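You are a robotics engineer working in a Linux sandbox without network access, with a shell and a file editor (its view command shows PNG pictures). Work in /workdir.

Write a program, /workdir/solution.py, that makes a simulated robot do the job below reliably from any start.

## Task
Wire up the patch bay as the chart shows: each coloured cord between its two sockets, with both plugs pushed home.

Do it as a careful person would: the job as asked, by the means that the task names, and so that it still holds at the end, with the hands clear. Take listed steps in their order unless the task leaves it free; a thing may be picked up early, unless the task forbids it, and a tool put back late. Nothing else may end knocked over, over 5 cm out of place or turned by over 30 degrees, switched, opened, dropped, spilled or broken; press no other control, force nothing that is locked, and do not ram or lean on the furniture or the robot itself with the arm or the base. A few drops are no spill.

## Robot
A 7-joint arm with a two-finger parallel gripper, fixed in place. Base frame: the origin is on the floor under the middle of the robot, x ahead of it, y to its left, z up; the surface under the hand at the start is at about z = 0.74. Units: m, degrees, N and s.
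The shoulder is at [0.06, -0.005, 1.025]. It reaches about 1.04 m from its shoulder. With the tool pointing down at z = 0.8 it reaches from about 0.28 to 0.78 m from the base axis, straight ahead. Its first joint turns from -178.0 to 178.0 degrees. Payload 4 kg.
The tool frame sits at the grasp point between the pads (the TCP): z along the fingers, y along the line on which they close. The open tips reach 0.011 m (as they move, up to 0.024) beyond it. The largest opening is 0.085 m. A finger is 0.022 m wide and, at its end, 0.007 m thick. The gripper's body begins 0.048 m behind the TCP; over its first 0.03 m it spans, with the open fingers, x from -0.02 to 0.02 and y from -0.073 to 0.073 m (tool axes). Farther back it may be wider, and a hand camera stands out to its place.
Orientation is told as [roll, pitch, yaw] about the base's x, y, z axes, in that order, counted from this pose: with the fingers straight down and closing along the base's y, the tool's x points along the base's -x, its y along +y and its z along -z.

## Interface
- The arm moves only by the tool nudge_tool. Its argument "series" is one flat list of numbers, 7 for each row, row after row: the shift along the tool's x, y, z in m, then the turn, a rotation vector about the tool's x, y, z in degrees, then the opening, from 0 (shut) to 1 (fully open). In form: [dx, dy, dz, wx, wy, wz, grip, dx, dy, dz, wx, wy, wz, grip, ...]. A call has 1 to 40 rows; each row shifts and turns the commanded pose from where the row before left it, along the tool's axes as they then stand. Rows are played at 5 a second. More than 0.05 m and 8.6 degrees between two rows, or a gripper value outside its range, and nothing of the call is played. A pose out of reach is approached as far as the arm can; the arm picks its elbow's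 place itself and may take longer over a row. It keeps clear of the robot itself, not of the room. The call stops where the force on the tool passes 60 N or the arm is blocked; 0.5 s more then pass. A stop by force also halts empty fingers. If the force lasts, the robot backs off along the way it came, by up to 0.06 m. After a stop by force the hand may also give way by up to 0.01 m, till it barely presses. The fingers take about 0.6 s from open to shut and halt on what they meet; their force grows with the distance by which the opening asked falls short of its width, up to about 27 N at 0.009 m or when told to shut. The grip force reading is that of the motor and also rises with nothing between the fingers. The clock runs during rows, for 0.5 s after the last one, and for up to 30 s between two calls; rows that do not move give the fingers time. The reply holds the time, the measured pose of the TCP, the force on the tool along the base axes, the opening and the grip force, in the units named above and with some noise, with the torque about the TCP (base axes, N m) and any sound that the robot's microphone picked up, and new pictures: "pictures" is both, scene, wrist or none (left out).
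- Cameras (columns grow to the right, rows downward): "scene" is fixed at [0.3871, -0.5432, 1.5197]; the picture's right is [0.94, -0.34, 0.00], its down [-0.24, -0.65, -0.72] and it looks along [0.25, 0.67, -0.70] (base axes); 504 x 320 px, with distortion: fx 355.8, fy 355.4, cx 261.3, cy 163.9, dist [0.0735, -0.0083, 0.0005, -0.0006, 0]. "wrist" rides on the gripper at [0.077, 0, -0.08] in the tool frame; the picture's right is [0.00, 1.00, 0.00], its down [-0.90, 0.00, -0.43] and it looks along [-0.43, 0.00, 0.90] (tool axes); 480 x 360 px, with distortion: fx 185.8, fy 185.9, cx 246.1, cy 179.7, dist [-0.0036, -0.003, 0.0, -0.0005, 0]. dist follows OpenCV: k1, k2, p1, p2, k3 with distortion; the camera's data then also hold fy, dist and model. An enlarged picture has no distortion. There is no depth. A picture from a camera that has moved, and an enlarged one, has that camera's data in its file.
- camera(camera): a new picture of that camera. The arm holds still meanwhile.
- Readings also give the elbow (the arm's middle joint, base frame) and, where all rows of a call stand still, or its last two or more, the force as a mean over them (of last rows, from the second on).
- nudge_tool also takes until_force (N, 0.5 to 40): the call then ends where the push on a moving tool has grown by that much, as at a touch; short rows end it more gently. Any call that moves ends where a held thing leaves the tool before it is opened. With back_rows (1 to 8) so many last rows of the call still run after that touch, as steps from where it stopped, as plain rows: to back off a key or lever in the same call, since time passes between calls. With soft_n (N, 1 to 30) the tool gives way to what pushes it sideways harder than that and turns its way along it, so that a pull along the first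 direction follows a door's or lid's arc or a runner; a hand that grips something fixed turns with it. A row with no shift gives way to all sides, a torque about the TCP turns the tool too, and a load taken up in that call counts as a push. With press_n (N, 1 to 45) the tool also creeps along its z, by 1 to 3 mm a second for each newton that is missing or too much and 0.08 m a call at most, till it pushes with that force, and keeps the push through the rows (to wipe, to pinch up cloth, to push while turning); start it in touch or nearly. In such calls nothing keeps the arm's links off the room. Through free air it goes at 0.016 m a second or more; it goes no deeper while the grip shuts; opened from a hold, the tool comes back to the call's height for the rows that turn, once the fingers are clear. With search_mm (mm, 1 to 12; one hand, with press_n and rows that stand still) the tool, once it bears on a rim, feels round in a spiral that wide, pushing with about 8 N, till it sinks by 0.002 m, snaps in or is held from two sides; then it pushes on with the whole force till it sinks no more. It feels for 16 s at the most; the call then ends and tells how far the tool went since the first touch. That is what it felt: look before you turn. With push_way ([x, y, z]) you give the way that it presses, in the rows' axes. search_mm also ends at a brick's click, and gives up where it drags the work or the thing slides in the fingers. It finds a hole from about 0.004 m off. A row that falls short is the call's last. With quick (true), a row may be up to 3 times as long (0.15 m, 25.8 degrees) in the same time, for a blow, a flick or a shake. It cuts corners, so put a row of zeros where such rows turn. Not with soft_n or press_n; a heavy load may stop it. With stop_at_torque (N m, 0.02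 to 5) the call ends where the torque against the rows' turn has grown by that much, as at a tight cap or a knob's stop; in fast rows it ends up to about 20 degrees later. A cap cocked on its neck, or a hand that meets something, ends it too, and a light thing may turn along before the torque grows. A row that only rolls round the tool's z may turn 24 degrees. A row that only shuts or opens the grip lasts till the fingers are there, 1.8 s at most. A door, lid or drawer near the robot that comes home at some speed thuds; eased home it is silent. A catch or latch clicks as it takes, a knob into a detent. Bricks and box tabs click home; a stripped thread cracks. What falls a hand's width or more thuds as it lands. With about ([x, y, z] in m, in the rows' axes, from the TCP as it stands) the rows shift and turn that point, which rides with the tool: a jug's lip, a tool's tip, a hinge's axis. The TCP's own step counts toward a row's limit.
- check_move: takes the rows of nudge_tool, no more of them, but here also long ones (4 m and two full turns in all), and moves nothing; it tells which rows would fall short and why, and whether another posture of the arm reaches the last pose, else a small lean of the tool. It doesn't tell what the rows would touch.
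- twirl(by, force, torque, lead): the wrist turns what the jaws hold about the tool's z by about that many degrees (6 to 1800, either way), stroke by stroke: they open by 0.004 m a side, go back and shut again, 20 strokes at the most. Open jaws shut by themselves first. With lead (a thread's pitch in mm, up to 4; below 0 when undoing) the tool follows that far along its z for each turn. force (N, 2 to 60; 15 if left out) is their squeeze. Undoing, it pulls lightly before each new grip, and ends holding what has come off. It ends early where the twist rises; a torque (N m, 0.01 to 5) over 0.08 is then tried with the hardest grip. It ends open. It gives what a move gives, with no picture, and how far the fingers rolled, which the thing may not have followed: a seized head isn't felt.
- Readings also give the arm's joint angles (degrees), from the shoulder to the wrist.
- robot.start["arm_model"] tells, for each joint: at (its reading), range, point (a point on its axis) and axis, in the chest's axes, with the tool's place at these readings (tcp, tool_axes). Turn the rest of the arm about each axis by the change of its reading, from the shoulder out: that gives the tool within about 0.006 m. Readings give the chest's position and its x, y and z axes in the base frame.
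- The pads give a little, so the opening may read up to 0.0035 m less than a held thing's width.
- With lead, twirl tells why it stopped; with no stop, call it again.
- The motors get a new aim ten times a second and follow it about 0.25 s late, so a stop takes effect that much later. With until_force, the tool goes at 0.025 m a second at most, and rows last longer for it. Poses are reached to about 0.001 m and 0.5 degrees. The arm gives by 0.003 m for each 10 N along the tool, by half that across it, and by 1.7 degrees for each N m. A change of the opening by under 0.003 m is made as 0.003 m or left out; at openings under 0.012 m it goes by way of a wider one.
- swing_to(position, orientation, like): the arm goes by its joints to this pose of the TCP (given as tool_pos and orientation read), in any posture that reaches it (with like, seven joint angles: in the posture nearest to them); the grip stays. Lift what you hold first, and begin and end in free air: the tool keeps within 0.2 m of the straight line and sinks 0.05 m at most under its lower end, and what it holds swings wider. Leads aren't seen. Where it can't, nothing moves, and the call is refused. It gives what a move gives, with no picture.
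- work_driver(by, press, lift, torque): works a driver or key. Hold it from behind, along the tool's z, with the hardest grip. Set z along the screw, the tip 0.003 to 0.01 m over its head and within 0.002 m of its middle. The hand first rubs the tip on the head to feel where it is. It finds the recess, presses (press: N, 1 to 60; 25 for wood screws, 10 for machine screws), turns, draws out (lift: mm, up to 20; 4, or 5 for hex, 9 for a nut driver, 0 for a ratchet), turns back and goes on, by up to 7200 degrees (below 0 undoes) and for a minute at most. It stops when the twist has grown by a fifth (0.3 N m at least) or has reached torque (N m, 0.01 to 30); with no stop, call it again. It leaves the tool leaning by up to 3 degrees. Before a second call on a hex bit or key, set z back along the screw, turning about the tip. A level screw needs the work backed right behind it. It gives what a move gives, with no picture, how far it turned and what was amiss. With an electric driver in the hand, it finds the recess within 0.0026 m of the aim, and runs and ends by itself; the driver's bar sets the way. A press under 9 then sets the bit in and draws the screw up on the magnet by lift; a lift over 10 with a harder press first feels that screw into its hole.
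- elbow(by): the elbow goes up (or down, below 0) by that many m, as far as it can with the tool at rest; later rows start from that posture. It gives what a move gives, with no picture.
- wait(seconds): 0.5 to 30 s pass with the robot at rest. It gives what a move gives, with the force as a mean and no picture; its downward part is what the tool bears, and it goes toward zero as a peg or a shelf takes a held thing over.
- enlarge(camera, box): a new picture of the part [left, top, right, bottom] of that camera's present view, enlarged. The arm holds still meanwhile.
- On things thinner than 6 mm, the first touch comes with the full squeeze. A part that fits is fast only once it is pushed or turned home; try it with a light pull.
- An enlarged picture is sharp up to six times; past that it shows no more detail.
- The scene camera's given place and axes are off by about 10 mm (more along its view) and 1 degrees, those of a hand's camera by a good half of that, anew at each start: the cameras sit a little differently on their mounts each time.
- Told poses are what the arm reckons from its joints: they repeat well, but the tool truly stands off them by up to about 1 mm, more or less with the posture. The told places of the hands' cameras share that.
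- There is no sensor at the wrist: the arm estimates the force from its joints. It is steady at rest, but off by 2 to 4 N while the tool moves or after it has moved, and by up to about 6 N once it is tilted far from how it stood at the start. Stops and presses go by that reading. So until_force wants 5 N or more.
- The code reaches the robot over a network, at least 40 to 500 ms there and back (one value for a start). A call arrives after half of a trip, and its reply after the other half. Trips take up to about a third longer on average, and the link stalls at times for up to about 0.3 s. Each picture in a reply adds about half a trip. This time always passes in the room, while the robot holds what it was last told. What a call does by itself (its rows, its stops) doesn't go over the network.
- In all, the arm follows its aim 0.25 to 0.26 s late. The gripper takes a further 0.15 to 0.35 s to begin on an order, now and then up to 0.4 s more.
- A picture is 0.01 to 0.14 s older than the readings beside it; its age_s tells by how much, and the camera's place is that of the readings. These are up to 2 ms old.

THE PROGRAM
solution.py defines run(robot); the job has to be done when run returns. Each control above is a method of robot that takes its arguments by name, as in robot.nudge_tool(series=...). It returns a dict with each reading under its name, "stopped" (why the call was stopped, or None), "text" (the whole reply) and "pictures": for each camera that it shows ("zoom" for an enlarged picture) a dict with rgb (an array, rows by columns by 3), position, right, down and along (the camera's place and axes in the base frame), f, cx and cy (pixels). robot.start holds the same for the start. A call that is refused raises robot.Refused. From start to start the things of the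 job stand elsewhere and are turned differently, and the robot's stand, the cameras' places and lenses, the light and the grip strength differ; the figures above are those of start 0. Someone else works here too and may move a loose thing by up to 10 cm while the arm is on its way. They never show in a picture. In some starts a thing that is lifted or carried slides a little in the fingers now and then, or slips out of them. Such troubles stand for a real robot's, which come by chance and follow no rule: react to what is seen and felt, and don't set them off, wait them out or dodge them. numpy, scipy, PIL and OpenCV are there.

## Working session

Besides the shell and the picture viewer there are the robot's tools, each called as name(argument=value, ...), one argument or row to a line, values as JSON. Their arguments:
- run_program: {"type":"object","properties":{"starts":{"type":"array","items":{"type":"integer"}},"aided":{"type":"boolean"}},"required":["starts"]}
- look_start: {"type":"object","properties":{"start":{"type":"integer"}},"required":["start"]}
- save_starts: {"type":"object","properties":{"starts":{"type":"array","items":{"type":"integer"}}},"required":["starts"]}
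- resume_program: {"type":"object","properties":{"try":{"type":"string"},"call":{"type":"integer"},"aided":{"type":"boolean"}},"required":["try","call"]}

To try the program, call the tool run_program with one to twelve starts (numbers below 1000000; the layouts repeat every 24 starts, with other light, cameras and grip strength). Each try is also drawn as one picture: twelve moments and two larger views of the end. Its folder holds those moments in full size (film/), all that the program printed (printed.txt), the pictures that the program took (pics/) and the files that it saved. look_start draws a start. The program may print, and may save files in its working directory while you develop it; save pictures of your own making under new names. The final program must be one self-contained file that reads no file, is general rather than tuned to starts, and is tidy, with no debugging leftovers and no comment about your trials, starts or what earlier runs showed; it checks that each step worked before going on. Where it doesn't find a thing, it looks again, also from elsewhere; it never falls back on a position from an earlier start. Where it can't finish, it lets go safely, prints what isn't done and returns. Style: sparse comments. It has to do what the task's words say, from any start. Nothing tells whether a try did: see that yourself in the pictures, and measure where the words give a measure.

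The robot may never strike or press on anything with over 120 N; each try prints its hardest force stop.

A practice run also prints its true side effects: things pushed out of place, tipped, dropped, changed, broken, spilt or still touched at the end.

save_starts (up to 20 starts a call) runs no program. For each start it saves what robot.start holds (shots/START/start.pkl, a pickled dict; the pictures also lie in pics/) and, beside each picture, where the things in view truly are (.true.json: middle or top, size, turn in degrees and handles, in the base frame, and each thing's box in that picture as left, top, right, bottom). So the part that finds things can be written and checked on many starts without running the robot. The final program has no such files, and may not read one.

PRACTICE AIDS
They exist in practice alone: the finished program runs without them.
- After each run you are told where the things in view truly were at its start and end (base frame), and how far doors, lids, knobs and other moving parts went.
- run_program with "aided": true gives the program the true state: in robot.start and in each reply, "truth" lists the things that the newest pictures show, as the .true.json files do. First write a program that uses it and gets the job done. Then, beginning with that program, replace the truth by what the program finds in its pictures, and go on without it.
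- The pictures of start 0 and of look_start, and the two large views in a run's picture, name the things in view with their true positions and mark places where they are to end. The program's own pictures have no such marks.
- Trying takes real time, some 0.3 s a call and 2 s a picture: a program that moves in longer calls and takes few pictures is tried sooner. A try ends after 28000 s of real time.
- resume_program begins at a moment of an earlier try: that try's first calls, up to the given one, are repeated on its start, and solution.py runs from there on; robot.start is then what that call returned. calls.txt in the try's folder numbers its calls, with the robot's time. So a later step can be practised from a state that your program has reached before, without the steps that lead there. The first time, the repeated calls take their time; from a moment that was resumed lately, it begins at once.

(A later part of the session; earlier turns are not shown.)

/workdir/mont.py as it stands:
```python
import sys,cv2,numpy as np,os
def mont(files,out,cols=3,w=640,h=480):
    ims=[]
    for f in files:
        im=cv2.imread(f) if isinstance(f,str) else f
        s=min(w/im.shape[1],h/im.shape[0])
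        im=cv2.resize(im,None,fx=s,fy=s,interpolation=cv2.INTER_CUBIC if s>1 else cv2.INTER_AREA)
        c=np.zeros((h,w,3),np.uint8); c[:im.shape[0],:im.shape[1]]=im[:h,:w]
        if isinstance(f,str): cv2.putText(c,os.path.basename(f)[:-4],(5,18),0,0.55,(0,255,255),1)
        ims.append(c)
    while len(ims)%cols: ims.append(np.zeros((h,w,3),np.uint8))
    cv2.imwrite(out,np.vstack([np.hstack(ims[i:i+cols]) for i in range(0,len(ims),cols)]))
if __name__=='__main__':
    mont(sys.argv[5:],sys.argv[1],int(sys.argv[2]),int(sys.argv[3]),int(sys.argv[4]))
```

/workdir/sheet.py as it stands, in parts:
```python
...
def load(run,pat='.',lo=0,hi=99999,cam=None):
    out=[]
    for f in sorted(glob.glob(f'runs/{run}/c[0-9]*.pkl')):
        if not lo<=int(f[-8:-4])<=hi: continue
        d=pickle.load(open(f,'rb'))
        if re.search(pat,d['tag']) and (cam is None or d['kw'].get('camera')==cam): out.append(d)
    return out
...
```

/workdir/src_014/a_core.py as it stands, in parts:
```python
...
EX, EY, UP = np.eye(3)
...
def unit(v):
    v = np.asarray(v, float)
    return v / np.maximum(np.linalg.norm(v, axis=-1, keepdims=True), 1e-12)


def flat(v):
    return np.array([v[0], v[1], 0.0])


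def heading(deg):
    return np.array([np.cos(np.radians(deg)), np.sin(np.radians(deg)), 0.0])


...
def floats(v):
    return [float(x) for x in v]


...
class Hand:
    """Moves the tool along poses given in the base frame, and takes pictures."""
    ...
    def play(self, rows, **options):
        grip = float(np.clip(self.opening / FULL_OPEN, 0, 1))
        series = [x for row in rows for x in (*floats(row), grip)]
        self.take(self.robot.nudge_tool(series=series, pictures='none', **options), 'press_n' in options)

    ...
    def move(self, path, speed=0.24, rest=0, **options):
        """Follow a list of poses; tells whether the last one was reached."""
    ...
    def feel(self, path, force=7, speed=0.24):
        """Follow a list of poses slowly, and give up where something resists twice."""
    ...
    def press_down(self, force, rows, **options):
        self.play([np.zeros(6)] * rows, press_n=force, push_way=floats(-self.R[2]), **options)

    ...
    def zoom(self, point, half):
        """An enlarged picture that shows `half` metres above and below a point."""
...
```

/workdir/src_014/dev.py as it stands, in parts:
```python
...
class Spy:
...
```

```bash
cd /workdir; cat src/c_sight.py src/c2_held.py; cat src/x_push.py
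```

```text
# ---------------------------------------------------------------- plugs and chart in pictures

# Hue, saturation and spread of hue, with the table's grey as neutral.
COLOURS = {'red': (358, 0.68, 10), 'orange': (22, 0.70, 8), 'yellow': (48, 0.69, 10), 'green': (131, 0.47, 18),
           'blue': (224, 0.63, 15), 'purple': (265, 0.42, 16), 'pink': (335, 0.33, 14), 'white': None}


class Plug:
    """A plug by the middle of its barrel and the direction of its tip."""

    def __init__(self, centre, axis, score=1.0):
        self.centre, self.axis, self.score = np.array(centre, float), unit(axis), score

    def at(self, along):
        return self.centre + along * self.axis

    def in_tool(self, p, R):
        return Plug((self.centre - p) @ R, self.axis @ R, self.score)

    def in_room(self, p, R):
        return Plug(p + R @ self.centre, R @ self.axis, self.score)

    def balls(self):
        outline = ((46, 3.2), (38, 3.2), (30, 3.2), (22, 3.2), (13, 7), (7, 7.3), (0, 7.3), (-7, 7.3), (-13, 5.5),
                   (-21, 4), (-28, 3))
        return np.array([[*self.at(along / 1000), radius / 1000] for along, radius in outline])


def underside(centre, axis):
    rise, reach = axis[..., 2], np.hypot(axis[..., 0], axis[..., 1])
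    return centre[..., 2] + np.minimum(-BARREL_END * np.abs(rise) - BARREL * reach, (TO_TIP - SHAFT) * rise - SHAFT)


def ramp(x, zero, one):
    return np.clip((x - zero) / (one - zero), 0, 1)


def tints(rgb):
    a, b = rgb[..., 0] - (rgb[..., 1] + rgb[..., 2]) / 2, (rgb[..., 1] - rgb[..., 2]) * 0.866
    value = rgb.max(-1) + 1e-3
    return np.degrees(np.arctan2(b, a)), np.hypot(a, b) / value, value


def likeness(view, grey, colour, width):
    """How much each pixel looks like the colour, for things about `width` pixels wide."""
    rgb = cv2.GaussianBlur((view.rgb / grey).astype(np.float32), (0, 0), max(0.6, width / 30))
    hue, saturation, value = tints(rgb)
    if COLOURS[colour]:
        own_hue, own_saturation, spread = COLOURS[colour]
        like = ramp(np.abs(wrap(hue - own_hue)), 1.5 * spread, 0.7 * spread) * ramp(value, 0.08, 0.2)
        like *= ramp(saturation / own_saturation, 0.4, 0.8) * ramp(saturation / own_saturation, 2.0, 1.6)
    else:
        shrink = min(1.0, 5 / width)
        small = cv2.resize(np.uint8(np.clip(value * 100, 0, 255)), None, fx=shrink, fy=shrink,
                           interpolation=cv2.INTER_AREA)
        ground = cv2.resize(cv2.medianBlur(small, 23), (view.width, view.height)) / 100 + 1e-3
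        like = ramp(value / ground, 1.06, 1.25) * ramp(saturation, 0.24, 0.14) * ramp(value, 0.45, 0.75)
    return cv2.GaussianBlur(like.astype(np.float32), (0, 0), max(0.5, width / 22))


def blobs(like, least, most):
    """Middles and radii of the thickest patches, thickest first."""
    room = cv2.GaussianBlur(cv2.distanceTransform(np.uint8(like > 0.45), cv2.DIST_L2, 5), (0, 0), least / 2)
    peak = (room >= cv2.dilate(room, np.ones((3, 3), np.uint8))) & (room > least) & (room < most)
    found = []
    for v, u in sorted(zip(*np.nonzero(peak)), key=lambda at: -room[at]):
        if all(np.hypot(u - other[0], v - other[1]) > 1.6 * other[2] for other in found):
            found.append((u, v, room[v, u]))
    return np.array(found, float).reshape(-1, 3)


def arc(along, radius, angles):
    return [(along, radius * np.sin(np.radians(a)), radius * np.cos(np.radians(a))) for a in angles]


# Points (along, across, towards the camera; mm) on a plug's barrel, beside it, on its metal and on its tail.
PATTERN = [[point for along in (-11.5, -6, 0, 6, 12) for point in arc(along, 7.3, (-56, -27, 0, 27, 56))],
           [(along, side * across, 0) for side in (1, -1) for along, across in
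            ((-9, 8.6), (0, 8.6), (9, 8.6), (-9, 11), (0, 11), (9, 11), (-16.5, 7), (-21, 7))],
           arc(15.2, 6.7, (-55, -25, 25, 55)) + arc(18, 6.7, (-45, 45)) + [(26, 4.5, 0), (26, -4.5, 0), (42, 0, 3), (54, 0, 0)],
           [(-16.5, 0, 4.5), (-20, 0, 4), (-24, 0, 3), (-30, 0, 2.3)]]
PATTERN_POINTS = np.concatenate(PATTERN) / 1000
PATTERN_PARTS = np.repeat(np.diag([1 / len(part) for part in PATTERN]), [len(part) for part in PATTERN], 0)


class Sight:
    """One picture, searched for plugs of one colour that lie about as far away as `near`."""

    def __init__(self, view, grey, colour, near):
        self.view = view
        self.width = 2 * BARREL * view.f[0] / max(view.depth(near), 0.05)
        self.like = likeness(view, grey, colour, self.width)

    def spots(self):
        return blobs(self.like, 0.23 * self.width, 0.95 * self.width)[:30, :2]

    def match(self, centres, axes):
        across = unit(np.cross(axes, centres - self.view.origin))
        frames = np.stack([axes, across, np.cross(axes, across)], -2)
        uv = self.view.project(centres[..., None, :] + PATTERN_POINTS @ frames)
        barrel, beside, metal, tail = np.moveaxis(self.view.sample(self.like, uv) @ PATTERN_PARTS, -1, 0)
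        seen = self.view.shows(uv[..., :len(PATTERN[0]), :]).mean(-1)
        return seen * barrel * (1 - 0.7 * beside) * (1 - 0.7 * metal) * (0.55 + 0.45 * tail)


def climb(score, spread, rounds=9, samples=160):
    """The offsets near zero that score best, found by sampling ever more narrowly."""
    random = np.random.default_rng(0)
    best, cover = np.zeros(len(spread)), np.diag(np.square(spread))
    for _ in range(rounds):
        tries = best + random.standard_normal((samples, len(best))) @ np.linalg.cholesky(cover).T
        tries[0] = best
        good = tries[np.argsort(-score(tries))[:samples // 8]]
        best, cover = good.mean(0), 0.3 * cover + np.cov(good.T)
    return best


def fit_plug(sights, guess, bay, free=True):
    """Refine a plug's pose; unless free, its height and slope stay as they are."""
    side = unit(np.cross(UP, guess.axis) + 1e-6 * EX)
    rise = np.cross(guess.axis, side)

    def pose(x):
        x = x * [1, 1, free, 1, free]
        return guess.centre + x[..., :3], unit(guess.axis + x[..., 3:4] * side + x[..., 4:] * rise)

    def match(centres, axes):
        return np.mean([sight.match(centres, axes) for sight in sights], 0)

    def score(x):
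        centres, axes = pose(x)
        gaps = underside(centres, axes)[:, None] - bay.floors(centres)
        return match(centres, axes) - 0.04 * ramp(np.abs(gaps).min(1), 0, 0.004) - ramp(-gaps[:, 0], 0.001, 0.03)

    centre, axis = pose(climb(score, [0.003, 0.003, 0.004, 0.15, 0.2]))
    return Plug(centre, axis, float(match(centre, axis)))


def rested(sights, plug, bay):
    """The plug laid flat on the level that suits it best, unless the pictures show it otherwise."""
    x, y, _ = bay.local(plug.centre)
    floors = bay.floors(plug.centre)
    bias = 0.002 if x > -0.09 and abs(y) > BAY_HALF[1] else -0.001
    floor = floors[np.abs(plug.centre[2] + bias - BARREL - floors).argmin()]
    if abs(plug.axis[2]) > 0.25 or abs(plug.centre[2] - BARREL - floor) > 0.007:
        return plug
    level = fit_plug(sights, Plug([*plug.centre[:2], floor + BARREL], flat(plug.axis)), bay, False)
    return level if level.score > plug.score - 0.02 or underside(plug.centre, plug.axis) < floor - 0.001 else plug


def crossing(a, u, b, v):
    """Where two rays pass each other, and how closely."""
    s, t = np.linalg.lstsq(np.column_stack([u, -v]), b - a, rcond=None)[0]
    return (a + s * u + b + t * v) / 2, norm(a + s * u - b - t * v)


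def find_plugs(sights, bay, allowed):
    """Plugs seen in one or two pictures, best first; one picture shows only those on a level."""
    spots = [sight.spots() for sight in sights]
    seeds = [point for sight, uv in zip(sights, spots) for level in bay.table + np.array([0, MAT_HEIGHT, BAY_HEIGHT])
             for point in sight.view.on_level(uv, level + BARREL)
             if np.abs(bay.floors(point) - level).min() < 1e-4 and not bay.hides(point, sight.view.origin)]
    slopes = (0, -30)
    if len(sights) > 1:
        a, b = sights[0].view, sights[-1].view
        pairs = [crossing(a.origin, u, b.origin, v) for u in a.rays(spots[0]) for v in b.rays(spots[-1])]
        seeds += [point for point, gap in pairs if gap < 0.008 and 0.003 < point[2] - bay.floors(point)[0] < 0.2]
        slopes = (0, 25, -20, -40, -60, -80)
    axes = np.array([heading(way) * np.cos(np.radians(slope)) + UP * np.sin(np.radians(slope))
                     for slope in slopes for way in range(0, 360, 15)])
    axes, slides = np.tile(axes, (3, 1)), np.repeat([0, -0.005, 0.005], len(axes))[:, None]
    guesses = []
    for seed in filter(allowed, seeds):
        centres = seed + slides * axes
        scores = np.mean([sight.match(centres, axes) for sight in sights], 0)
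        guesses.append(Plug(centres[scores.argmax()], axes[scores.argmax()], scores.max()))
    found = [fit_plug(sights, guess, bay, len(sights) > 1) for guess in distinct(guesses, 0.004)[:7]
             if guess.score > 0.25]
    found = [rested(sights, plug, bay) if len(sights) > 1 else plug for plug in found if allowed(plug.centre)]
    for sight in sights:
        found = distinct(found, 0.009, sight.view.origin)
    return found


def distinct(plugs, apart, eye=None):
    """The best of plugs that lie close together, or behind each other as seen from the eye."""
    kept = []
    for plug in sorted(plugs, key=lambda plug: -plug.score):
        gaps = [plug.centre - other.centre for other in kept]
        if eye is not None:
            gaps = [np.cross(gap, unit(plug.centre - eye)) for gap in gaps]
        if all(norm(gap) > apart for gap in gaps):
            kept.append(plug)
    return kept


def chart_dots(view, grey, near):
    """For each colour, the two patches that look most like dots on a dark ground."""
    size = 0.02 * view.f[0] / view.depth(near)
    _, saturation, value = tints(cv2.GaussianBlur((view.rgb / grey).astype(np.float32), (0, 0), 1.0))
    ring = np.array([heading(way)[:2] for way in range(0, 360, 15)])
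    dots = {}
    for colour in COLOURS:
        like, found = likeness(view, grey, colour, size), []
        for u, v, radius in blobs(like, 0.2 * size, 0.9 * size)[:40]:
            around = np.array([u, v]) + (1.5 * radius + 2.5) * ring
            dark = (view.sample(value, around) < 0.8 * value[int(v), int(u)]) & (view.sample(saturation, around) < 0.3)
            if dark.mean() > 0.55:
                found.append((dark.mean() * min(radius, 0.45 * size), u, v))
        dots[colour] = np.array(sorted(found)[-2:]).reshape(-1, 3)[:, 1:]
    return dots


def read_dots(view, dots):
    """The chart's colours and dots, socket by socket; None unless they form two even rows of eight."""
    if any(len(pair) < 2 for pair in dots.values()):
        return None
    names, uv = np.repeat(list(dots), 2), np.concatenate(list(dots.values()))
    rays = view.rays(uv)
    rows = np.argsort(rays[:, 2] / rays[:, 0]).reshape(2, 8)
    order = np.concatenate([row[np.argsort(-rays[row, 1] / rays[row, 0])] for row in rows])
    grid = Bay.GRID[:, :2]
    H = cv2.findHomography(uv[order], grid)[0]
    if H is None or np.abs(cv2.perspectiveTransform(uv[order][None], H)[0] - grid).max() > 0.2 * PITCH:
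        return None
    return [str(name) for name in names[order]], rays[order]


def standing(sights, home):
    """How well the best picture shows a plug upright in a socket, and the least it stands proud in a good one."""
    lifts = np.arange(-0.003, 0.0225, 0.001)
    shifts = np.array([[x, y, 0] for x in (-0.001, 0, 0.001) for y in (-0.001, 0, 0.001)])
    centres = home.centre + lifts[:, None, None] * UP + shifts
    scores = np.array([sight.match(centres, np.broadcast_to(home.axis, centres.shape)).max(1) for sight in sights])
    proud = [lifts[own >= 0.9 * own.max()].mean() for own in scores if own.max() >= 0.55 * scores.max()]
    return float(scores.max()), float(min(proud))


# A plug's edges (mm): bows round it, from the tip and the black ring backwards, and stretches of its sides.
BOWS = [arc(along, radius, np.linspace(-55, 55, 8)) for along, radius in
        ((48.7, 1.3), (41.6, 3.0), (40.1, 3.0), (18.8, 6.6), (13.55, 6.35), (-13.1, 6.35), (-24.1, 3.3))]
SIDES = [np.linspace([a, side * r, 0], [b, side * s, 0], 8) for side in (1, -1) for a, r, b, s in
         ((46.5, 3, 36, 3), (35, 3, 26, 3), (18.5, 6.6, 14.5, 6.6), (12, 6.33, 0, 6.33), (0, 6.33, -12, 6.33),
          (-15, 4.37, -24, 3.3))]
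EDGES, ACROSS = np.concatenate([BOWS, SIDES]) / 1000, np.repeat([EX, EY], [len(BOWS), len(SIDES)], 0)[:, None]


def edge_match(view, image, centres, axes, step):
    across = unit(np.cross(axes, centres - view.origin))
    frames = np.stack([axes, across, np.cross(axes, across)], -2)[:, None]
    sides = [view.project(centres[:, None, None] + (EDGES + side * step * ACROSS) @ frames) for side in (1, -1)]
    a, b = [cv2.remap(image, np.float32(uv.reshape(len(uv), -1, 2)), None, cv2.INTER_LINEAR, borderMode=cv2.BORDER_REPLICATE)
            for uv in sides]
    jumps = (a - b).reshape(len(centres), *EDGES.shape)
    strength = np.median(np.linalg.norm(jumps, axis=-1), -1)
    strength[:, 1:3] = np.maximum(jumps[:, 1:3].mean((-1, -2)) * [1.7, -1.7], 0)
    return strength / (strength + 0.3)


def fit_held(view, guess, closing):
    """Fit a plug between the pads to the edges in a picture; it may have slid or turned in their plane."""
    rise = np.cross(closing, guess.axis)
    basis = np.array([guess.axis, rise, closing])
    light = np.sqrt(view.rgb.astype(np.float32) / 32)
    steps = 0.0006, 0.00025
    images = [cv2.GaussianBlur(light, (0, 0), 0.7 * step * view.f[0] / view.depth(guess.centre)) for step in steps]

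    def pose(x):
        return guess.centre + x[:, :3] @ basis, unit(guess.axis + x[:, 3:] @ basis[1:])

    def score(step, image, around, x):
        x = x + around
        doubt = np.log1p(np.square(x / [0.003, 0.0015, 0.001, 0.045, 0.02])).sum(-1)
        return edge_match(view, image, *pose(x), step).mean(-1) - 0.008 * doubt

    coarse, fine = [partial(score, *level) for level in zip(steps, images)]
    grid = np.array([[a, b, y, t, 0] for a in np.arange(-0.016, 0.0161, 0.001) for b in np.arange(-0.008, 0.0081, 0.002)
                     for y in (-0.0007, 0, 0.0007) for t in np.arange(-0.4, 0.41, 0.08)])
    found = []
    for x in grid[np.argsort(-coarse(0, grid))[:40:5]]:
        x = x + climb(partial(coarse, x), [0.0012, 0.0015, 0.0005, 0.05, 0.012], 6, 120)
        x = x + climb(partial(fine, x), [0.0006, 0.0008, 0.0002, 0.025, 0.006], 7, 120)
        found.append((fine(x, np.zeros((1, 5)))[0], x))
    centres, axes = pose(max(found, key=lambda item: item[0])[1][None])
    edges = edge_match(view, images[1], centres, axes, steps[1])[0]
    return Plug(centres[0], axes[0], float(min(edges.mean(), *edges[1:3])))

def run(robot):
    robot = Spy(robot)
    if 'wrist' not in robot.start.get('pictures', {}):
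        robot.start = {**robot.start, 'pictures': {**robot.camera(camera='wrist')['pictures']}}
    hand = Hand(robot); hand.opening = 0
    home, R = hand.p - 0.042 * UP, hand.R
    def tell(tag, pic=True):
        r = robot.last
        print(tag, ((hand.p - home) * 1000).round(1), r['orientation'], 'F', r['wrist_force'], r['gripper_width'], bool(r['stopped']), r.get('heard'))
        robot.tag = tag
        if pic:
            hand.zoom(hand.p + 0.045 * hand.R[:, 2], 0.05)
    def press(force, rows, lean=16, **kw):
        out = unit(flat(hand.p - hand.arm.shoulder))
        way = -UP * np.cos(np.radians(lean)) - out * np.sin(np.radians(lean))
        hand.play([np.zeros(6)] * rows, press_n=force, push_way=floats(way @ hand.R), **kw); tell('%d N' % force, False)
    level = home + 0.0325 * UP
    hand.feel([(level, R)], 7, 0.025); tell('low')
    ring = [(level + 0.013 * heading(a), R) for a in range(0, 391, 30)] + [(level, R)]
    for k in range(0, 15, 5):
        hand.feel(ring[k:k + 5], 8, 0.05); tell('stir')
    hand.move([(home + 0.014 * UP, R)], speed=0.02, until_force=7); tell('touch')
    if hand.p[2] - home[2] > 0.0235:
        hand.press_down(20, 20, search_mm=5); tell('search')
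    for f in (25, 25, 35):
        if 'snap' not in hand.heard:
            press(f, 9)
    press(4, 6)
    tell('end')
```

```bash
cd /workdir; cat src/b_bay.py; cat ed.py off.py sheet.py t_seat.py t_snap.py
```

```text
# ---------------------------------------------------------------- the bay

class Bay:
    """Socket (row, column): row 0 is the front row, column 0 the leftmost."""

    GRID = np.array([[(row - 0.5) * ROW_GAP, (3.5 - col) * PITCH, 0.0] for row in (0, 1) for col in range(8)])

    def __init__(self, centre, yaw):
        self.centre, self.yaw = np.array(centre, float), float(yaw)
        self.axes = turn(UP, yaw)
        self.table = self.centre[2] - BAY_HEIGHT

    def at(self, x, y, z=0.0):
        return self.centre + self.axes @ [x, y, z]

    def local(self, points):
        return (points - self.centre) @ self.axes

    def covers(self, points):
        return (np.abs(self.local(points)[..., :2]) < BAY_HALF).all(-1)

    def hides(self, point, eye):
        rise = self.centre[2] - point[2]
        return rise > 0 and self.covers(point + (eye - point) * rise / (eye[2] - point[2]))

    def floors(self, points):
        """The heights on which a thing at these points may lie, lowest first."""
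        return self.table + np.where(self.covers(points)[..., None], BAY_HEIGHT, [0, MAT_HEIGHT])

    def discs(self):
        return self.centre + self.GRID @ self.axes.T

    def socket(self, place):
        return self.discs()[8 * place[0] + place[1]] + NUT_HEIGHT * UP


def bright_discs(view, level):
    """Pixel centres of round, light patches of a socket's size on a dark ground."""
    grey = cv2.resize(view.rgb.min(2), None, fx=3, fy=3, interpolation=cv2.INTER_CUBIC)
    middle = np.percentile(grey, 60)
    found = []
    for gain in (1.0, 0.85, 1.15, 0.7, 1.35, 1.6):
        mask = (grey > min(gain * middle, 240)).astype(np.uint8)
        for line in cv2.findContours(mask, cv2.RETR_LIST, cv2.CHAIN_APPROX_NONE)[0]:
            area = -cv2.contourArea(line, True)
            if area < 120 or len(line) > 900:
                continue
            centre, (a, b), _ = cv2.fitEllipse(line)
            if not a > 0.3 * b or abs(area / (np.pi * a * b / 4) - 1) > 0.04:
                continue
            rim = view.on_level((line[::4, 0] - 1) / 3, level)[:, :2]
            radii = np.linalg.norm(rim - rim.mean(0), axis=1)
            uv = (np.array(centre) - 1) / 3
            if 0.0075 < radii.mean() < 0.0125 and radii.std() < 0.13 * radii.mean() \
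                    and all(norm(uv - other) > a / 6 for other in found):
                found.append(uv)
    return np.array(found).reshape(-1, 2)


def match_grid(points, least):
    """The bay whose sockets best explain points on its top, or None."""
    best, best_score = None, least - 0.5
    xy, grid = points[:, :2], Bay.GRID[:, :2]
    for i, j in zip(*np.nonzero(xy[:, None, 1] > xy[None, :, 1])):
        along = xy[i] - xy[j]
        steps = round(norm(along) / PITCH)
        if not 2 <= steps <= 4 or abs(norm(along) / steps / PITCH - 1) > 0.1:
            continue
        c, s = along[[1, 0]] / (steps * PITCH)
        shape = grid @ np.array([[c, -s], [s, c]])
        guess = xy[i] + shape[None] - shape[:, None]
        gaps = np.linalg.norm(guess[:, :, None] - xy, axis=-1).min(2)
        scores = np.clip(1.3 - gaps / 0.008, 0, 1).sum(1)
        k = scores.argmax()
        if scores[k] > best_score:
            best_score = scores[k]
            best = Bay([*guess[k].mean(0), points[0, 2]], -np.degrees(np.arctan2(s, c)))
    return best


def pair_discs(view, discs, bay, reach):
    if not len(discs):
        return np.zeros(0, int), discs
    gaps = np.linalg.norm(bay.discs()[:, None] - view.on_level(discs, bay.centre[2]), axis=2)
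    hit = np.nonzero(gaps.min(1) < reach)[0]
    return hit, discs[gaps.argmin(1)[hit]]


def calibrate(views, bay):
    """Fit the camera's mount and the bay's place to several views of the sockets."""
    discs = [bright_discs(view, bay.centre[2]) for view in views]
    x = np.r_[np.zeros(6), bay.centre, bay.yaw]

    def misses(x, pairs):
        model = Bay(x[6:9], x[9]).discs()
        out = [x[:3] / 0.05, x[3:6] / 0.1]
        for view, (hit, uv) in zip(views, pairs):
            view.correct(x[:6])
            out.append((view.project(model[hit]) - uv).ravel() * views[0].f[0] / view.f[0])
        return np.concatenate(out)

    pairs = []
    for view, seen in zip(views, discs):
        view.correct(x[:6])
        own = match_grid(view.on_level(seen, bay.centre[2]), 12) if len(seen) else None
        agrees = own is not None and norm(own.centre - bay.centre) < 0.03
        pairs.append(pair_discs(view, seen, own, 0.008 if agrees else 0) if own else pair_discs(view, seen, bay, 0))
    for reach in (0.004, 0.002, 0.002):
        fit = least_squares(misses, x, args=(pairs,), loss='soft_l1', f_scale=0.4, x_scale='jac')
        x = fit.x
        misses(x, pairs)
        bay = Bay(x[6:9], x[9])
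        pairs = [pair_discs(view, seen, bay, reach) for view, seen in zip(views, discs)]
    return x[:6], bay, sum(len(hit) >= 10 for hit, _ in pairs), float(np.median(np.abs(fit.fun)))


def markings(view, bay, half, step):
    """The light markings around the bay as seen from straight above, and where they could be seen."""
    x, y = np.meshgrid(*[np.arange(-n, n + 1) * step for n in np.round(half / step)], indexing='ij')
    points = bay.centre + x[..., None] * bay.axes[:, 0] + y[..., None] * bay.axes[:, 1]
    uv = view.project(points).astype(np.float32)
    light = np.log(cv2.remap(view.rgb.min(2).astype(np.float32), uv, None, cv2.INTER_LINEAR) + 25)
    seen = cv2.erode(np.uint8(view.shows(uv) & (view.depth(points) > 0.05)), np.ones((9, 9), np.uint8))
    detail = cv2.GaussianBlur(light, (0, 0), 0.0012 / step) - cv2.GaussianBlur(light, (0, 0), 0.004 / step)
    return np.tanh(detail / 0.15) * seen, np.float32(seen)


class Panel:
    """Remembers how the bay's top looks, to find it again when its sockets are covered."""

    def __init__(self, views, bay):
        self.looks = {}
        for step in (0.001, 0.002):
            marks, seen = np.sum([markings(view, bay, BAY_HALF - 0.002, step) for view in views], 0)
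            self.looks[step] = marks / np.maximum(seen, 1)

    def search(self, view, bay, reach, turns, step):
        look, found = self.looks[step], []
        for yaw in turns:
            turned = Bay(bay.centre, bay.yaw + yaw)
            marks = markings(view, turned, BAY_HALF - 0.002 + reach, step)[0]
            scores = cv2.matchTemplate(marks, look, cv2.TM_CCORR) / np.sum(look * look)
            at = np.unravel_index(scores.argmax(), scores.shape)
            found.append((float(scores[at]), Bay(turned.at(*(at - (np.array(scores.shape) - 1) / 2) * step), turned.yaw)))
        return max(found, key=lambda item: item[0])

    def find(self, view, bay):
        """Where the bay stands now, and how well the picture shows it."""
        fine = np.arange(-1.5, 1.6, 0.5)
        score, here = self.search(view, bay, 0.004, fine, 0.001)
        if score < 0.45:
            far_score, far = self.search(view, self.search(view, bay, 0.13, np.arange(-40, 41, 2), 0.002)[1], 0.004, fine, 0.001)
            if far_score > 1.2 * score:
                return far_score, far
        return score, here
def sub(path, pairs):
    s=open(path).read()
    for a,b in pairs:
        assert s.count(a)==1,(path,a,s.count(a))
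        s=s.replace(a,b)
    open(path,'w').write(s)
def between(path,a,b,new):
    s=open(path).read(); i=s.index(a); j=s.index(b,i) if b else len(s)
    open(path,'w').write(s[:i]+new+s[j:])
import sys,pickle,os,glob,json,time
os.chdir('/workdir')
import numpy as np,cv2
def lib(*parts):
    g={'__name__':'offline'}
    for p in parts: exec(compile(open(f'src/{p}.py').read(),f'src/{p}.py','exec'),g)
    return g
from sheet import load
from mont import mont
import sys,glob,pickle,cv2,re
from mont import mont
def load(run,pat='.',lo=0,hi=99999,cam=None):
    out=[]
    for f in sorted(glob.glob(f'runs/{run}/c[0-9]*.pkl')):
        if not lo<=int(f[-8:-4])<=hi: continue
        d=pickle.load(open(f,'rb'))
        if re.search(pat,d['tag']) and (cam is None or d['kw'].get('camera')==cam): out.append(d)
    return out
def tile(d):
    im=list(d['pictures'].values())[-1]['rgb'][:,:,::-1].copy()
    cv2.putText(im,'%d %s'%(d['n'],d['tag']),(5,16),0,0.5,(0,255,255),1); return im
if __name__=='__main__':
    runs,pat,cols=sys.argv[1].split(','),sys.argv[2],int(sys.argv[3])
    lo,hi=(int(sys.argv[4]),int(sys.argv[5])) if len(sys.argv)>5 else (0,99999)
    cam=sys.argv[6] if len(sys.argv)>6 else None
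    ims=[tile(d) for r in runs for d in load(r,pat,lo,hi,cam)]
    w=min(640,1900//cols); h=int(w*max(i.shape[0]/i.shape[1] for i in ims)); mont(ims,'v/a.png',cols,w,h); print(len(ims))
import sys,glob,pickle,re
import numpy as np
# per socket: true height of the plug in it over time (mm above 0.792)
for run in sys.argv[1:]:
    hist={}
    for f in sorted(glob.glob(f'runs/{run}/c[0-9]*.pkl')):
        d=pickle.load(open(f,'rb'))
        if not d['truth'] or not d['ctx']: continue
        c,yaw=d['ctx']['bay']; a=np.radians(yaw); A=np.array([[np.cos(a),-np.sin(a)],[np.sin(a),np.cos(a)]])
        for t in d['truth']:
            if not t['name'].endswith('jack plug'): continue
            l=(np.array(t['centre'][:2])-c[:2])@A
            row=int(l[0]>0); col=int(round(3.5-l[1]/0.038))
            if (row,col) in d['ctx']['seated'] and abs(abs(l[0])-0.026)<0.008 and abs((3.5-col)*0.038-l[1])<0.008 and t['centre'][2]<0.83:
                h=hist.setdefault((row,col,t['name'].split()[0]),[]); z=round((t['centre'][2]-0.792)*1000)
                if not h or abs(h[-1][1]-z)>1: h.append((d['n'],z))
    print(run,len(hist),{k:v for k,v in hist.items() if len(v)>1 or v[0][1]>1})
import sys,re,collections
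for run in sys.argv[1:]:
    L=open(f'runs/{run}/log.txt').read().split('\n'); out=[]; cur=None
    for i,l in enumerate(L):
        if l.startswith('=='): name=l.split()[1][:2]+l.split('(')[1][0]
        if l.startswith('touch'): cur=[]
        if cur is not None and ' nu ' in l:
            F=eval(re.search(r'F=(\[.*?\])',l).group(1)); z=eval(re.search(r'p=(\[.*?\])',l).group(1))[2]
            cur.append((F[2],z,'snap' in l,'since the first' in l))
        if l.startswith('pushed'):
            h=float(l.split(']')[0].split()[-1].strip('['))
            st=[('S' if c[3] else str(int(round(c[0]/5)*5))) for c in cur if c[2]]
            out.append('%s:%s/%.0f'%(name,st[0] if st else '--',h)); cur=None
    print(run[4:],' '.join(out))
```

```bash
cd /workdir; cat src/x_base.py; echo ------; cat src/x_hook.py; echo -----; python3 t_snap.py $(ls runs | grep ^014); grep -vE "^bay" runs/014_start25/log.txt | sed -n '/^== blue (0, 0)/,/^== blue (1/p' | cut -c1-260
```

```text
import pickle, time
import cv2
import numpy as np
from scipy.optimize import least_squares
from scipy.spatial.transform import Rotation as Rot

DOWN = np.diag([-1.0, 1.0, -1.0])
UP = np.array([0.0, 0.0, 1.0])

def unit(v):
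    v = np.asarray(v, float)
    return v / max(np.linalg.norm(v), 1e-12)
def rot(axis, deg):
    return Rot.from_rotvec(unit(axis) * np.radians(deg)).as_matrix()
def from_rpy(o):
    return Rot.from_euler('xyz', o, degrees=True).as_matrix() @ DOWN
def frame(z, x):
    z = unit(z); x = unit(x - z * (z @ x))
    return np.column_stack([x, np.cross(z, x), z])
def short(r):
    return 't=%.1f p=%s o=%s F=%s w=%.4f f=%.1f q=%s stop=%s'%(r['clock'],r['tool_pos'],r['orientation'],r['wrist_force'],r['gripper_width'],r['finger_force'],np.round(r['joint angles']).astype(int).tolist(),r['stopped'])
class X:
    def __init__(s, robot):
        s.robot=robot; s.r=robot.start; s.grip=1.0; s.log=[]
    @property
    def p(s): return np.array(s.r['tool_pos'])
    @property
    def R(s): return from_rpy(s.r['orientation'])
    def go(s,p,R=None,grip=None,step=0.04,turn=7,pictures='none',hold=0,**kw):
        p=np.array(p,float); R=s.R if R is None else R
        if grip is not None: s.grip=grip
        p0=s.p; Ra=s.R
        rv=Rot.from_matrix(Ra.T@R).as_rotvec()
        n=int(max(1,np.ceil(np.linalg.norm(p-p0)/step),np.ceil(np.degrees(np.linalg.norm(rv))/turn)))
        n=min(n,40-hold)
        rows=[];Rc=Ra
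        for i in range(n):
            rows+=list(Rc.T@(p-p0)/n)+list(np.degrees(rv/n))+[s.grip]
            Rc=Rc@Rot.from_rotvec(rv/n).as_matrix()
        rows+=[0,0,0,0,0,0,s.grip]*hold
        return s.rows(rows,pictures,**kw)
    def rows(s,rows,pictures='none',**kw):
        t=time.time()
        s.r=r=s.robot.nudge_tool(series=[float(x) for x in rows],pictures=pictures,**kw)
        print(len(s.log)+1,short(r),'real %.1f'%(time.time()-t))
        extra=[l for l in r['text'].split('\n') if l.split(':')[0] not in r and not l.startswith('joints allow')]
        if extra: print('   ',extra)
        s.log.append(r)
        return r
    def zoom(s,cam,box):
        t=time.time()
        r=s.robot.enlarge(camera=cam,box=[int(b) for b in box]); r['pose']=(s.p,s.R); s.log.append(r)
        print(len(s.log),'zoom real %.1f'%(time.time()-t))
        return r
    def zoom_at(s,cam,P,half):
        c=s.robot.start['pictures']['scene'] if 'scene' in s.robot.start.get('pictures',{}) else None
        d=np.array(P)-c['position']; z=d@c['along']
        u=c['cx']+c['f']*(d@c['right'])/z; v=c['cy']+c['f']*(d@c['down'])/z
        h=half*c['f']/z
        return s.zoom('scene',[max(0,u-h*1.55),max(0,v-h),min(504,u+h*1.55),min(320,v+h)])
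    def save(s):
        pickle.dump(s.log,open('log.pkl','wb'))
------

def run(robot):
    robot = Spy(robot)
    if 'wrist' not in robot.start.get('pictures', {}):
        robot.start = {**robot.start, 'pictures': {**robot.camera(camera='wrist')['pictures'], **robot.camera(camera='scene')['pictures']}}
    hand = Hand(robot); hand.opening = 0.021
    def tell(tag):
        r = hand.reply
        print(tag, r['tool_pos'], r['orientation'], 'F', r['wrist_force'], 'M', r['moment'], r['gripper_width'], bool(r['stopped']))
        robot.tag = tag; scene_zoom(robot, [0.55, 0.33, 0.88], 0.15)
    p, R = hand.aim
    hand.move([(p - 0.05 * R[:, 2], R)], speed=0.025, until_force=6); tell('back')
    hand.grip(0.006)
    hand.move([(np.array([*hand.aim[0][:2], 0.98]), R)], speed=0.025, until_force=7); tell('up closed')
    if hand.p[2] < 0.97:
        hand.move([(hand.aim[0] - 0.015 * UP, R)], speed=0.05)
        p = hand.aim[0]
        hand.move([(p + [-0.16, 0, 0.0], R)], speed=0.025, until_force=7); tell('near')
        hand.move([(np.array([*hand.aim[0][:2], 0.98]), R)], speed=0.025, until_force=7); tell('up')
-----
start25 re0:S/-1 re1:35/-5 bl0:--/-8 bl1:35/-2 gr0:35/-2 gr1:35/-3 ye0:20/-1 ye1:25/-1 wh0:--/-3 wh1:25/-2 or0:30/-5 or1:25/-1 pu0:25/-2 pu1:20/-1 pi0:35/-1 pi1:25/-2
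start26 re0:S/0 re1:20/-1 bl0:45/-6 bl1:35/-1 gr0:S/-1 gr1:35/-1 ye0:S/-1 ye1:30/-1 wh0:45/-6 wh1:25/-0 or0:25/0 or1:20/-1 pu0:35/-1 pu1:25/-1 pi0:S/-0 pi1:35/-1
start27 re0:25/-2 re1:25/-2 bl0:30/-8 bl1:35/1 gr0:20/-1 gr1:25/-1 ye0:15/-1 ye1:S/-1 wh0:S/-0 wh1:25/-1 or0:35/-2 or1:25/-2 pu0:35/-2 pu1:20/-1 pi0:35/-5 pi1:25/-1
start29 re0:20/-2 re1:S/-1 bl0:25/-0 bl1:25/-2 gr0:15/-3 gr1:20/-1 ye0:35/-5 ye1:S/-1 wh0:35/-1 wh1:25/-2 or0:--/-0 or1:25/-2 pu0:25/-2 pu1:20/-0 pi0:25/-1 pi1:25/-2
start30 re0:20/-0 re1:25/-1 bl0:20/-2 bl1:25/-0 gr0:35/-1 gr1:35/-2 ye0:S/-1 ye1:20/-1 wh0:S/-1 wh1:S/-0 or0:S/-1 or1:S/-1 pu0:35/-1 pu1:20/-1 pi0:35/-1 pi1:S/-1
start31 re0:35/-3 re1:--/-7 bl0:25/-1 bl1:20/-2 gr0:25/-2 gr1:20/-1 ye0:S/-1 ye1:20/-1 wh0:--/-4 wh1:S/-1 or0:35/-2 or1:S/-2 pu0:25/-2 pu1:S/-1 pi0:35/-3 pi1:S/-2
start32 re0:35/-8 re1:35/-3 bl0:S/-0 bl1:S/-1 gr0:S/-0 gr1:25/-2 ye0:15/-1 ye1:35/-4 wh0:25/-0 wh1:25/-1 or0:35/-2 or1:S/-0 pu0:25/-1 pu1:25/-1 pi0:--/-5 pi1:25/-1
start34 re0:35/-4 bl0:25/-2 gr0:S/-1 gr1:S/-1 ye0:--/-7 ye1:--/-9 or0:35/-2 pu0:35/-10 pu1:35/-4 pi0:45/-8 pi1:35/-4 re1:S/-1 bl1:S/-2 wh0:--/-4 wh1:S/-1 or1:S/-1
start35 re0:35/-3 re1:S/-2 bl0:35/-2 bl1:35/-2 gr0:25/-1 gr1:S/-1 ye0:S/-1 ye1:S/-0 wh0:S/-1 wh1:35/-2 or0:35/-2 or1:S/-2 pu0:25/-1 pu1:S/-1 pi0:30/-2 pi1:25/-9
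start36 re0:15/-1 re1:35/-1 bl0:25/-1 bl1:25/-1 gr0:20/-2 gr1:15/-0 ye0:25/-2 ye1:25/-1 wh0:35/-2 wh1:S/-1 or0:--/-1 or1:25/-1 pu0:25/-2 pu1:25/-1 pi0:35/-0 pi1:S/-1
start37 re0:25/-1 re1:20/-2 bl0:--/-5 bl1:35/-2 gr0:20/-0 gr1:S/-0 ye0:20/-0 ye1:25/0 wh0:25/0 wh1:25/-2 or0:35/-2 or1:25/-1 pu0:35/-1 pu1:20/-0 pi0:35/-1 pi1:25/-1
start39 re0:S/-1 re1:25/-2 bl0:35/-7 bl1:25/-10 gr0:15/-2 gr1:35/-7 ye0:S/-1 ye1:25/-1 wh0:35/-1 wh1:25/-1 or0:--/-9 or1:S/-1 pu0:25/-1 pu1:S/-1 pi0:35/-2 pi1:30/-4
== blue (0, 0) twin None laid False
STATE 108 {'mount': [-0.0041, 0.01106, 0.00317, -0.00375, -0.00528, 0.0049], 'bay': ([0.5714, 0.22073, 0.78485], 0.549), 'grey': [150.7146039935675, 150.89671066469245, 136.00727126388253], 'seated': {(0, 2): 'red', (1, 0): 'red'}, 'chart': [[0.93, 0.258, 0.90
  #109 nu t=213 p=[483, -46, 1031] o=[0, 0, -90] F=[-1, -1, 1] w=0.0211 q=[-21, 18, -20, 89, 6, 74, 90] real 2/306 
  #110 enlarge picture pair blue
  #111 nu t=215 p=[682, -45, 1031] o=[0, 0, -90] F=[-2, 0, 0] w=0.0211 q=[-9, 48, -17, 36, 12, 96, 90] real 1/308 
  #112 enlarge picture pair blue
pair 0.95[57, -248, 16]90/0 0.95[23, -248, 16]90/0 
plan 66 (0.23, 0.22, [0.0017, 0.0, 0.0177], [1.0, -0.0, 0.0], False)
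  #113 nu t=218 p=[597, -29, 809] o=[0, 0, -90] F=[-2, -1, 1] w=0.0273 q=[-12, 46, -16, 85, 15, 50, 82] real 2/311 
  #114 enlarge picture above blue
above 0.93[22, -247, 16]90/0 [-0.3  1.1  0. ] 
  #115 nu t=220 p=[596, -28, 774] o=[0, 0, -90] F=[-1, 0, 3] w=0.0273 q=[-12, 50, -15, 86, 16, 47, 81] real 1/312 
  #116 nu t=222 p=[596, -28, 774] o=[0, 0, -90] F=[-1, -1, 2] w=0.0144 q=[-12, 50, -15, 86, 16, 47, 81] real 2/314 
  #117 nu t=224 p=[596, -27, 814] o=[0, 0, -90] F=[-1, 0, 0] w=0.0144 q=[-12, 46, -16, 84, 15, 52, 82] real 5/319 
  #118 nu t=230 p=[372, 275, 1108] o=[0, 0, -89] F=[-3, -1, 0] w=0.0144 q=[16, 17, -36, 78, 10, 88, 40] real 11/330 
  #119 nu t=233 p=[403, 545, 778] o=[0, 0, -89] F=[-1, 0, 2] w=0.0144 q=[48, 63, -26, 57, 25, 65, 19] real 7/337 
  #120 nu t=234 p=[403, 544, 766] o=[0, 0, -89] F=[0, -1, 2] w=0.0144 q=[47, 64, -26, 57, 26, 64, 19] real 2/339 
  #121 nu t=235 p=[403, 544, 767] o=[0, 0, -89] F=[0, -1, 2] w=0.0277 q=[47, 64, -26, 57, 26, 64, 19] real 2/340 
  #122 nu t=244 p=[398, 536, 981] o=[0, 0, -89] F=[-2, 0, 0] w=0.0277 q=[48, 52, -29, 42, 22, 90, 23] real 5/346 
  #123 enlarge picture scene laid
== blue (0, 0) twin None laid True
STATE 123 {'mount': [-0.0041, 0.01106, 0.00317, -0.00375, -0.00528, 0.0049], 'bay': ([0.5714, 0.22073, 0.78485], 0.549), 'grey': [150.7146039935675, 150.89671066469245, 136.00727126388253], 'seated': {(0, 2): 'red', (1, 0): 'red'}, 'chart': [[0.93, 0.258, 0.90
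  #124 nu t=246 p=[442, 453, 1009] o=[10, 15, -89] F=[-2, -1, 3] w=0.0277 q=[28, 32, -34, 78, 19, 57, 27] real 1/347 
  #125 enlarge picture pair blue
  #126 nu t=248 p=[242, 458, 1010] o=[10, 15, -89] F=[-1, 0, 1] w=0.0277 q=[45, 19, -34, 98, 21, 51, 3] real 1/349 
  #127 enlarge picture pair blue
pair 0.93[-166, 323, 7]78/0 
  #128 camera picture bay
plan 35 (0.43, 0.0, [-0.0065, 0.0, 0.0185], [0.5, 0.0, 0.87], False)
  #129 nu t=253 p=[399, 530, 796] o=[0, 60, -102] F=[-2, -2, 3] w=0.0277 q=[16, 65, -38, 116, 20, -37, 35] real 2/353 
  #130 enlarge picture above blue
above 0.88[-166, 323, 7]78/0 [-0.6 -0.1  0. ] 
  #131 nu t=255 p=[399, 530, 762] o=[1, 60, -102] F=[-2, -1, 3] w=0.0277 q=[18, 70, -36, 114, 22, -40, 37] real 1/355 
  #132 nu t=256 p=[399, 529, 762] o=[1, 60, -102] F=[-2, -1, 3] w=0.0140 q=[18, 70, -36, 114, 22, -40, 37] real 1/357 
  #133 nu t=258 p=[399, 530, 803] o=[1, 60, -102] F=[-1, -1, 2] w=0.0140 q=[17, 64, -38, 116, 20, -37, 35] real 4/361 
  #134 enlarge picture held blue
measured 0.45 [-6.4  0.4 20.2] 61.0
  #135 nu t=263 p=[540, 369, 901] o=[0, -29, -74] F=[-4, 0, 0] w=0.0140 q=[47, 61, -7, 40, 30, 97, 53] real 9/371 
  #136 camera picture bay
  #137 enlarge picture high blue
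measured 0.51 [-5.8 -0.1 21.1] 60.6
lean 106 29
  #138 nu t=266 p=[539, 368, 864] o=[0, -30, -75] F=[-2, 0, -1] w=0.0140 q=[47, 63, -7, 43, 30, 93, 50] real 8/382 
  #139 enlarge picture hover blue
measured 0.09 [-5.2 -0.1 22.1] 60.6
  #140 enlarge picture scene hover
  #141 nu t=268 p=[540, 368, 864] o=[0, -30, -75] F=[-2, 0, -1] w=0.0140 q=[47, 63, -7, 43, 30, 93, 51] real 3/388 
  #142 nu t=270 p=[540, 369, 838] o=[0, -29, -75] F=[-2, 0, -1] w=0.0140 q=[47, 64, -7, 44, 30, 90, 49] real 9/397 stopped in row 7: TOUCH
touch [ 0.   0.5 16.5]
  #143 nu t=273 p=[540, 369, 823] o=[0, -30, -75] F=[-8, -2, 22] w=0.0137 q=[47, 66, -7, 44, 30, 89, 49] real 11/407 
  #144 nu t=275 p=[540, 369, 822] o=[0, -30, -75] F=[-13, -6, 35] w=0.0137 q=[48, 66, -6, 44, 30, 90, 48] real 8/415 
  #145 nu t=278 p=[540, 371, 814] o=[0, -30, -75] F=[-16, -8, 46] w=0.0133 q=[48, 67, -6, 43, 30, 89, 48] real 10/424 
  #146 nu t=280 p=[539, 370, 814] o=[0, -29, -75] F=[-4, 0, 5] w=0.0133 q=[47, 66, -7, 45, 30, 88, 48] real 9/433 
pushed [-0.6  2.  -7.5] 
  #147 enlarge picture pushed blue
measured 0.00 [-11.4   0.   13. ] 65.1
  #148 nu t=282 p=[539, 370, 815] o=[0, -29, -75] F=[-2, 0, 1] w=0.0211 q=[47, 66, -7, 45, 30, 88, 48] real 9/444 
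  #149 nu t=285 p=[545, 352, 867] o=[0, 0, -74] F=[-2, 1, 0] w=0.0211 q=[27, 50, -20, 65, 17, 68, 59] real 9/453 
  #150 nu t=286 p=[545, 352, 867] o=[0, 0, -74] F=[-3, 0, 0] w=0.0086 q=[27, 50, -20, 65, 17, 68, 59] real 5/458 
  #151 nu t=288 p=[545, 352, 847] o=[0, 0, -74] F=[-2, -1, 3] w=0.0086 q=[27, 52, -20, 66, 17, 65, 59] real 9/467 stopped in row 8: TOUCH
SHOULDER touch [ 0.8 -1.1  3.4] 0.0086 True
  #152 enlarge picture scene shoulder
  #153 nu t=291 p=[545, 353, 846] o=[0, 0, -74] F=[-7, -5, 25] w=0.0094 q=[27, 51, -20, 67, 17, 64, 59] real 10/478 
  #154 nu t=293 p=[546, 353, 845] o=[0, 0, -74] F=[-9, -6, 35] w=0.0101 q=[26, 51, -20, 67, 17, 64, 59] real 10/488 
  #155 nu t=296 p=[548, 354, 844] o=[0, 0, -74] F=[-11, -8, 44] w=0.0211 q=[26, 52, -20, 67, 17, 64, 59] real 13/501 
  #156 nu t=299 p=[545, 353, 846] o=[0, 0, -74] F=[-4, 0, 6] w=0.0090 q=[27, 51, -20, 67, 17, 65, 59] real 10/511 
SHOULDER pushed [ 0.7 -0.6  2.4] 0.009 
  #157 nu t=301 p=[544, 353, 846] o=[0, 0, -74] F=[-2, 0, 1] w=0.0203 q=[27, 51, -20, 67, 17, 65, 58] real 7/518 
  #158 nu t=303 p=[545, 353, 888] o=[0, 0, -74] F=[-2, 0, 0] w=0.0207 q=[27, 49, -20, 64, 16, 70, 59] real 8/526 
  #159 nu t=307 p=[544, 353, 977] o=[0, 0, -74] F=[-2, -1, 1] w=0.0207 q=[28, 45, -21, 54, 15, 83, 61] real 2/528 
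  #160 enlarge picture scene in
== blue (1, 1) twin (0, 0) laid False
```

```bash
cd /workdir; cat > src/x_pull.py <<'EOF'

def run(robot):
    robot = Spy(robot)
    if 'wrist' not in robot.start.get('pictures', {}):
        robot.start = {**robot.start, 'pictures': {**robot.camera(camera='wrist')['pictures'], **robot.camera(camera='scene')['pictures']}}
    hand = Hand(robot); hand.opening = 0.021
    p0, R = hand.p, hand.R
    def tell(tag, pic=True):
        r = robot.last
        print(tag, ((hand.p - p0) * 1000).round(1), r['orientation'], 'F', r['wrist_force'], r['gripper_width'], bool(r['stopped']), r.get('heard'))
        robot.tag = tag
        if pic:
            hand.zoom(hand.p + 0.035 * hand.R[:, 2], 0.05)
    def press(force, rows, lean=12, **kw):
        out = unit(flat(hand.p - hand.arm.shoulder))
        way = -UP * np.cos(np.radians(lean)) - out * np.sin(np.radians(lean))
        hand.play([np.zeros(6)] * rows, press_n=force, push_way=floats(way @ hand.R), **kw); tell('%d N' % force, False)
    grip = p0 - 0.022 * UP
    hand.feel([(grip, R)], 8, 0.025); tell('down')
    hand.grip(0); tell('grip', False)
    for k in range(1, 9):
        hand.move([(grip + 0.003 * k * UP, R)], speed=0.02); tell('pull %d' % k, k in (4, 8))
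    level = grip + 0.029 * UP
    hand.move([(level, R)], speed=0.02); tell('out')
    ring = [(level + 0.016 * heading(a), R) for a in range(0, 391, 30)] + [(level, R)]
    for k in range(0, 15, 5):
        hand.feel(ring[k:k + 5], 8, 0.05); tell('stir')
    home = grip - 0.0035 * UP
    hand.move([(home + 0.014 * UP, R)], speed=0.02, until_force=7); tell('touch')
    if hand.p[2] - home[2] > 0.0235:
        hand.press_down(20, 20, search_mm=5); tell('search')
    for f in (25, 25, 35):
        if 'snap' not in hand.heard:
            press(f, 9)
    press(4, 6)
    tell('end')
EOF
cat src/a_core.py src/dev.py src/x_pull.py > solution.py
```

```text
(no output)
```

resume_program(
  try="014_start25",
  call=157,
  aided=true,
)

```text
start 25: the program ran to its end; ended at 331 s after 30 calls; force stops 0; side effects: bay blue lead a is still touched; bay red lead is still touched; bay blue lead is still touched; picture: runs/019_start25/film.png
truly, at the start (base frame, m): orange patch cord middle [0.539, -0.129, 0.752]; orange jack plug middle [0.522, -0.011, 0.756], turned -179.0 degrees; orange jack plug middle [0.556, -0.011, 0.756], turned -180.0 degrees; green patch cord middle [0.539, 0.589, 0.752]; green jack plug middle [0.522, 0.471, 0.756], turned 0.0 degrees; green jack plug middle [0.556, 0.471, 0.756], turned -1.0 degrees; red patch cord middle [0.613, 0.589, 0.752]; red jack plug middle [0.596, 0.471, 0.756], turned -1.0 degrees; red jack plug middle [0.63, 0.471, 0.756], turned -180.0 degrees; white patch cord middle [0.687, 0.589, 0.752]; white jack plug middle [0.67, 0.471, 0.756], turned 0.0 degrees; white jack plug middle [0.704, 0.471, 0.756], turned -1.0 degrees; purple patch cord middle [0.761, 0.589, 0.752]; purple jack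 plug middle [0.744, 0.471, 0.756], turned -1.0 degrees; purple jack plug middle [0.778, 0.471, 0.756], turned -180.0 degrees; blue patch cord middle [0.613, -0.129, 0.752]
truly, at the end (base frame, m): orange patch cord middle [0.538, -0.129, 0.752]; orange jack plug middle [0.522, -0.011, 0.756], turned 178.0 degrees; orange jack plug middle [0.556, -0.011, 0.756], turned 180.0 degrees; green patch cord middle [0.539, 0.589, 0.752]; green jack plug middle [0.522, 0.471, 0.756], turned 1.0 degrees; green jack plug middle [0.556, 0.471, 0.756], turned -179.0 degrees; red patch cord middle [0.537, 0.337, 0.817]; red jack plug middle [0.545, 0.278, 0.792], turned -69.0 degrees; red jack plug middle [0.595, 0.355, 0.792], turned -173.0 degrees; white patch cord middle [0.687, 0.589, 0.752]; white jack plug middle [0.67, 0.471, 0.756], turned 0.0 degrees; white jack plug middle [0.704, 0.471, 0.756], turned -1.0 degrees; purple patch cord middle [0.761, 0.589, 0.752]; purple jack plug middle [0.744, 0.471, 0.756], turned -1.0 degrees; purple jack plug middle [0.778, 0.471, 0.756], turned -180.0 degrees; blue patch cord middle [0.486, 0.296, 0.781]
down [  0.3  -0.4 -24.9] [0.2, -0.2, -74.4] F [-2.1, -0.2, 2.5] 0.0207 False None
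grip [  0.1  -0.5 -25. ] [0.1, -0.2, -74.4] F [-2.1, -0.1, 1.6] 0.0137 False None
pull 1 [  0.1  -0.5 -24.8] [0.2, -0.2, -74.4] F [-1.3, 0.3, -2.2] 0.0137 False None
pull 2 [  0.1  -0.7 -23.9] [0.2, -0.2, -74.4] F [-0.4, 1.2, -8.5] 0.0137 False None
pull 3 [ 0.4 -0.6 -5.8] [-0.4, -0.4, -74.5] F [-4.1, -2.5, -1.3] 0.0137 False None
pull 4 [  0.3  -0.3 -10.4] [-0.4, -0.6, -74.5] F [-4.2, -4.4, 4.4] 0.0137 False None
pull 5 [  0.3  -0.3 -10.5] [-0.4, -0.6, -74.5] F [-3.0, -3.2, 0.0] 0.0137 False None
pull 6 [ 0.2 -0.3 -7.5] [-0.3, -0.6, -74.5] F [-2.3, -3.4, -0.3] 0.0137 False None
pull 7 [ 0.5 -0.1 -4.1] [-0.4, -0.5, -74.5] F [-3.2, -2.8, -0.9] 0.0137 False None
pull 8 [-0.4  0.9  0.2] [-0.1, -0.3, -74.5] F [-1.9, -0.6, 0.2] 0.0137 False None
out [0.5 0.8 4.4] [-0.2, -0.3, -74.5] F [-2.6, -1.1, 0.3] 0.0137 False None
stir [-8.1 14.3  4.2] [-0.2, -0.3, -74.5] F [-1.3, -2.0, -0.5] 0.0137 False None
stir [  0.4 -16.2   4.5] [-0.2, -0.2, -74.5] F [-2.1, -1.3, 0.2] 0.0137 False None
stir [0.  0.6 4.5] [-0.2, -0.3, -74.5] F [-1.2, -1.9, 0.2] 0.0137 False None
touch [  0.2   0.1 -11.7] [-0.2, -0.3, -74.5] F [-2.5, -1.8, 5.2] 0.0133 False None
25 N [ -0.6  -0.7 -24.9] [0.7, 0.1, -74.6] F [-2.7, -4.0, 25.7] 0.0133 False None
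25 N [ -0.7  -0.9 -25.3] [0.8, 0.2, -74.6] F [-2.6, -3.4, 26.8] 0.0133 False None
35 N [ -0.9  -0.8 -30.8] [1.2, 0.3, -74.6] F [-3.2, -3.9, 36.6] 0.0133 False None
4 N [ -0.5  -0.5 -30.4] [0.4, 0.0, -74.5] F [0.4, -0.6, 4.1] 0.0133 False None
end [ -0.5  -0.5 -30.4] [0.4, 0.0, -74.5] F [0.4, -0.6, 4.1] 0.0133 False None
```

```bash
cd /workdir; python3 sheet.py 019_start25 . 3; python3 - <<'EOF'
from off import *
for d in load('019_start25'):
    print(d['n'],d['tag'],[(t['name'],t['centre'],t.get('tilt')) for t in d['truth'] if t['name'].startswith('blue jack') or 'bay' in t['name']][:3])
EOF
```

```text
9
4 down []
10 pull 4 []
15 pull 8 []
17 out []
19 stir []
21 stir []
23 stir []
25 touch []
30 end []
```

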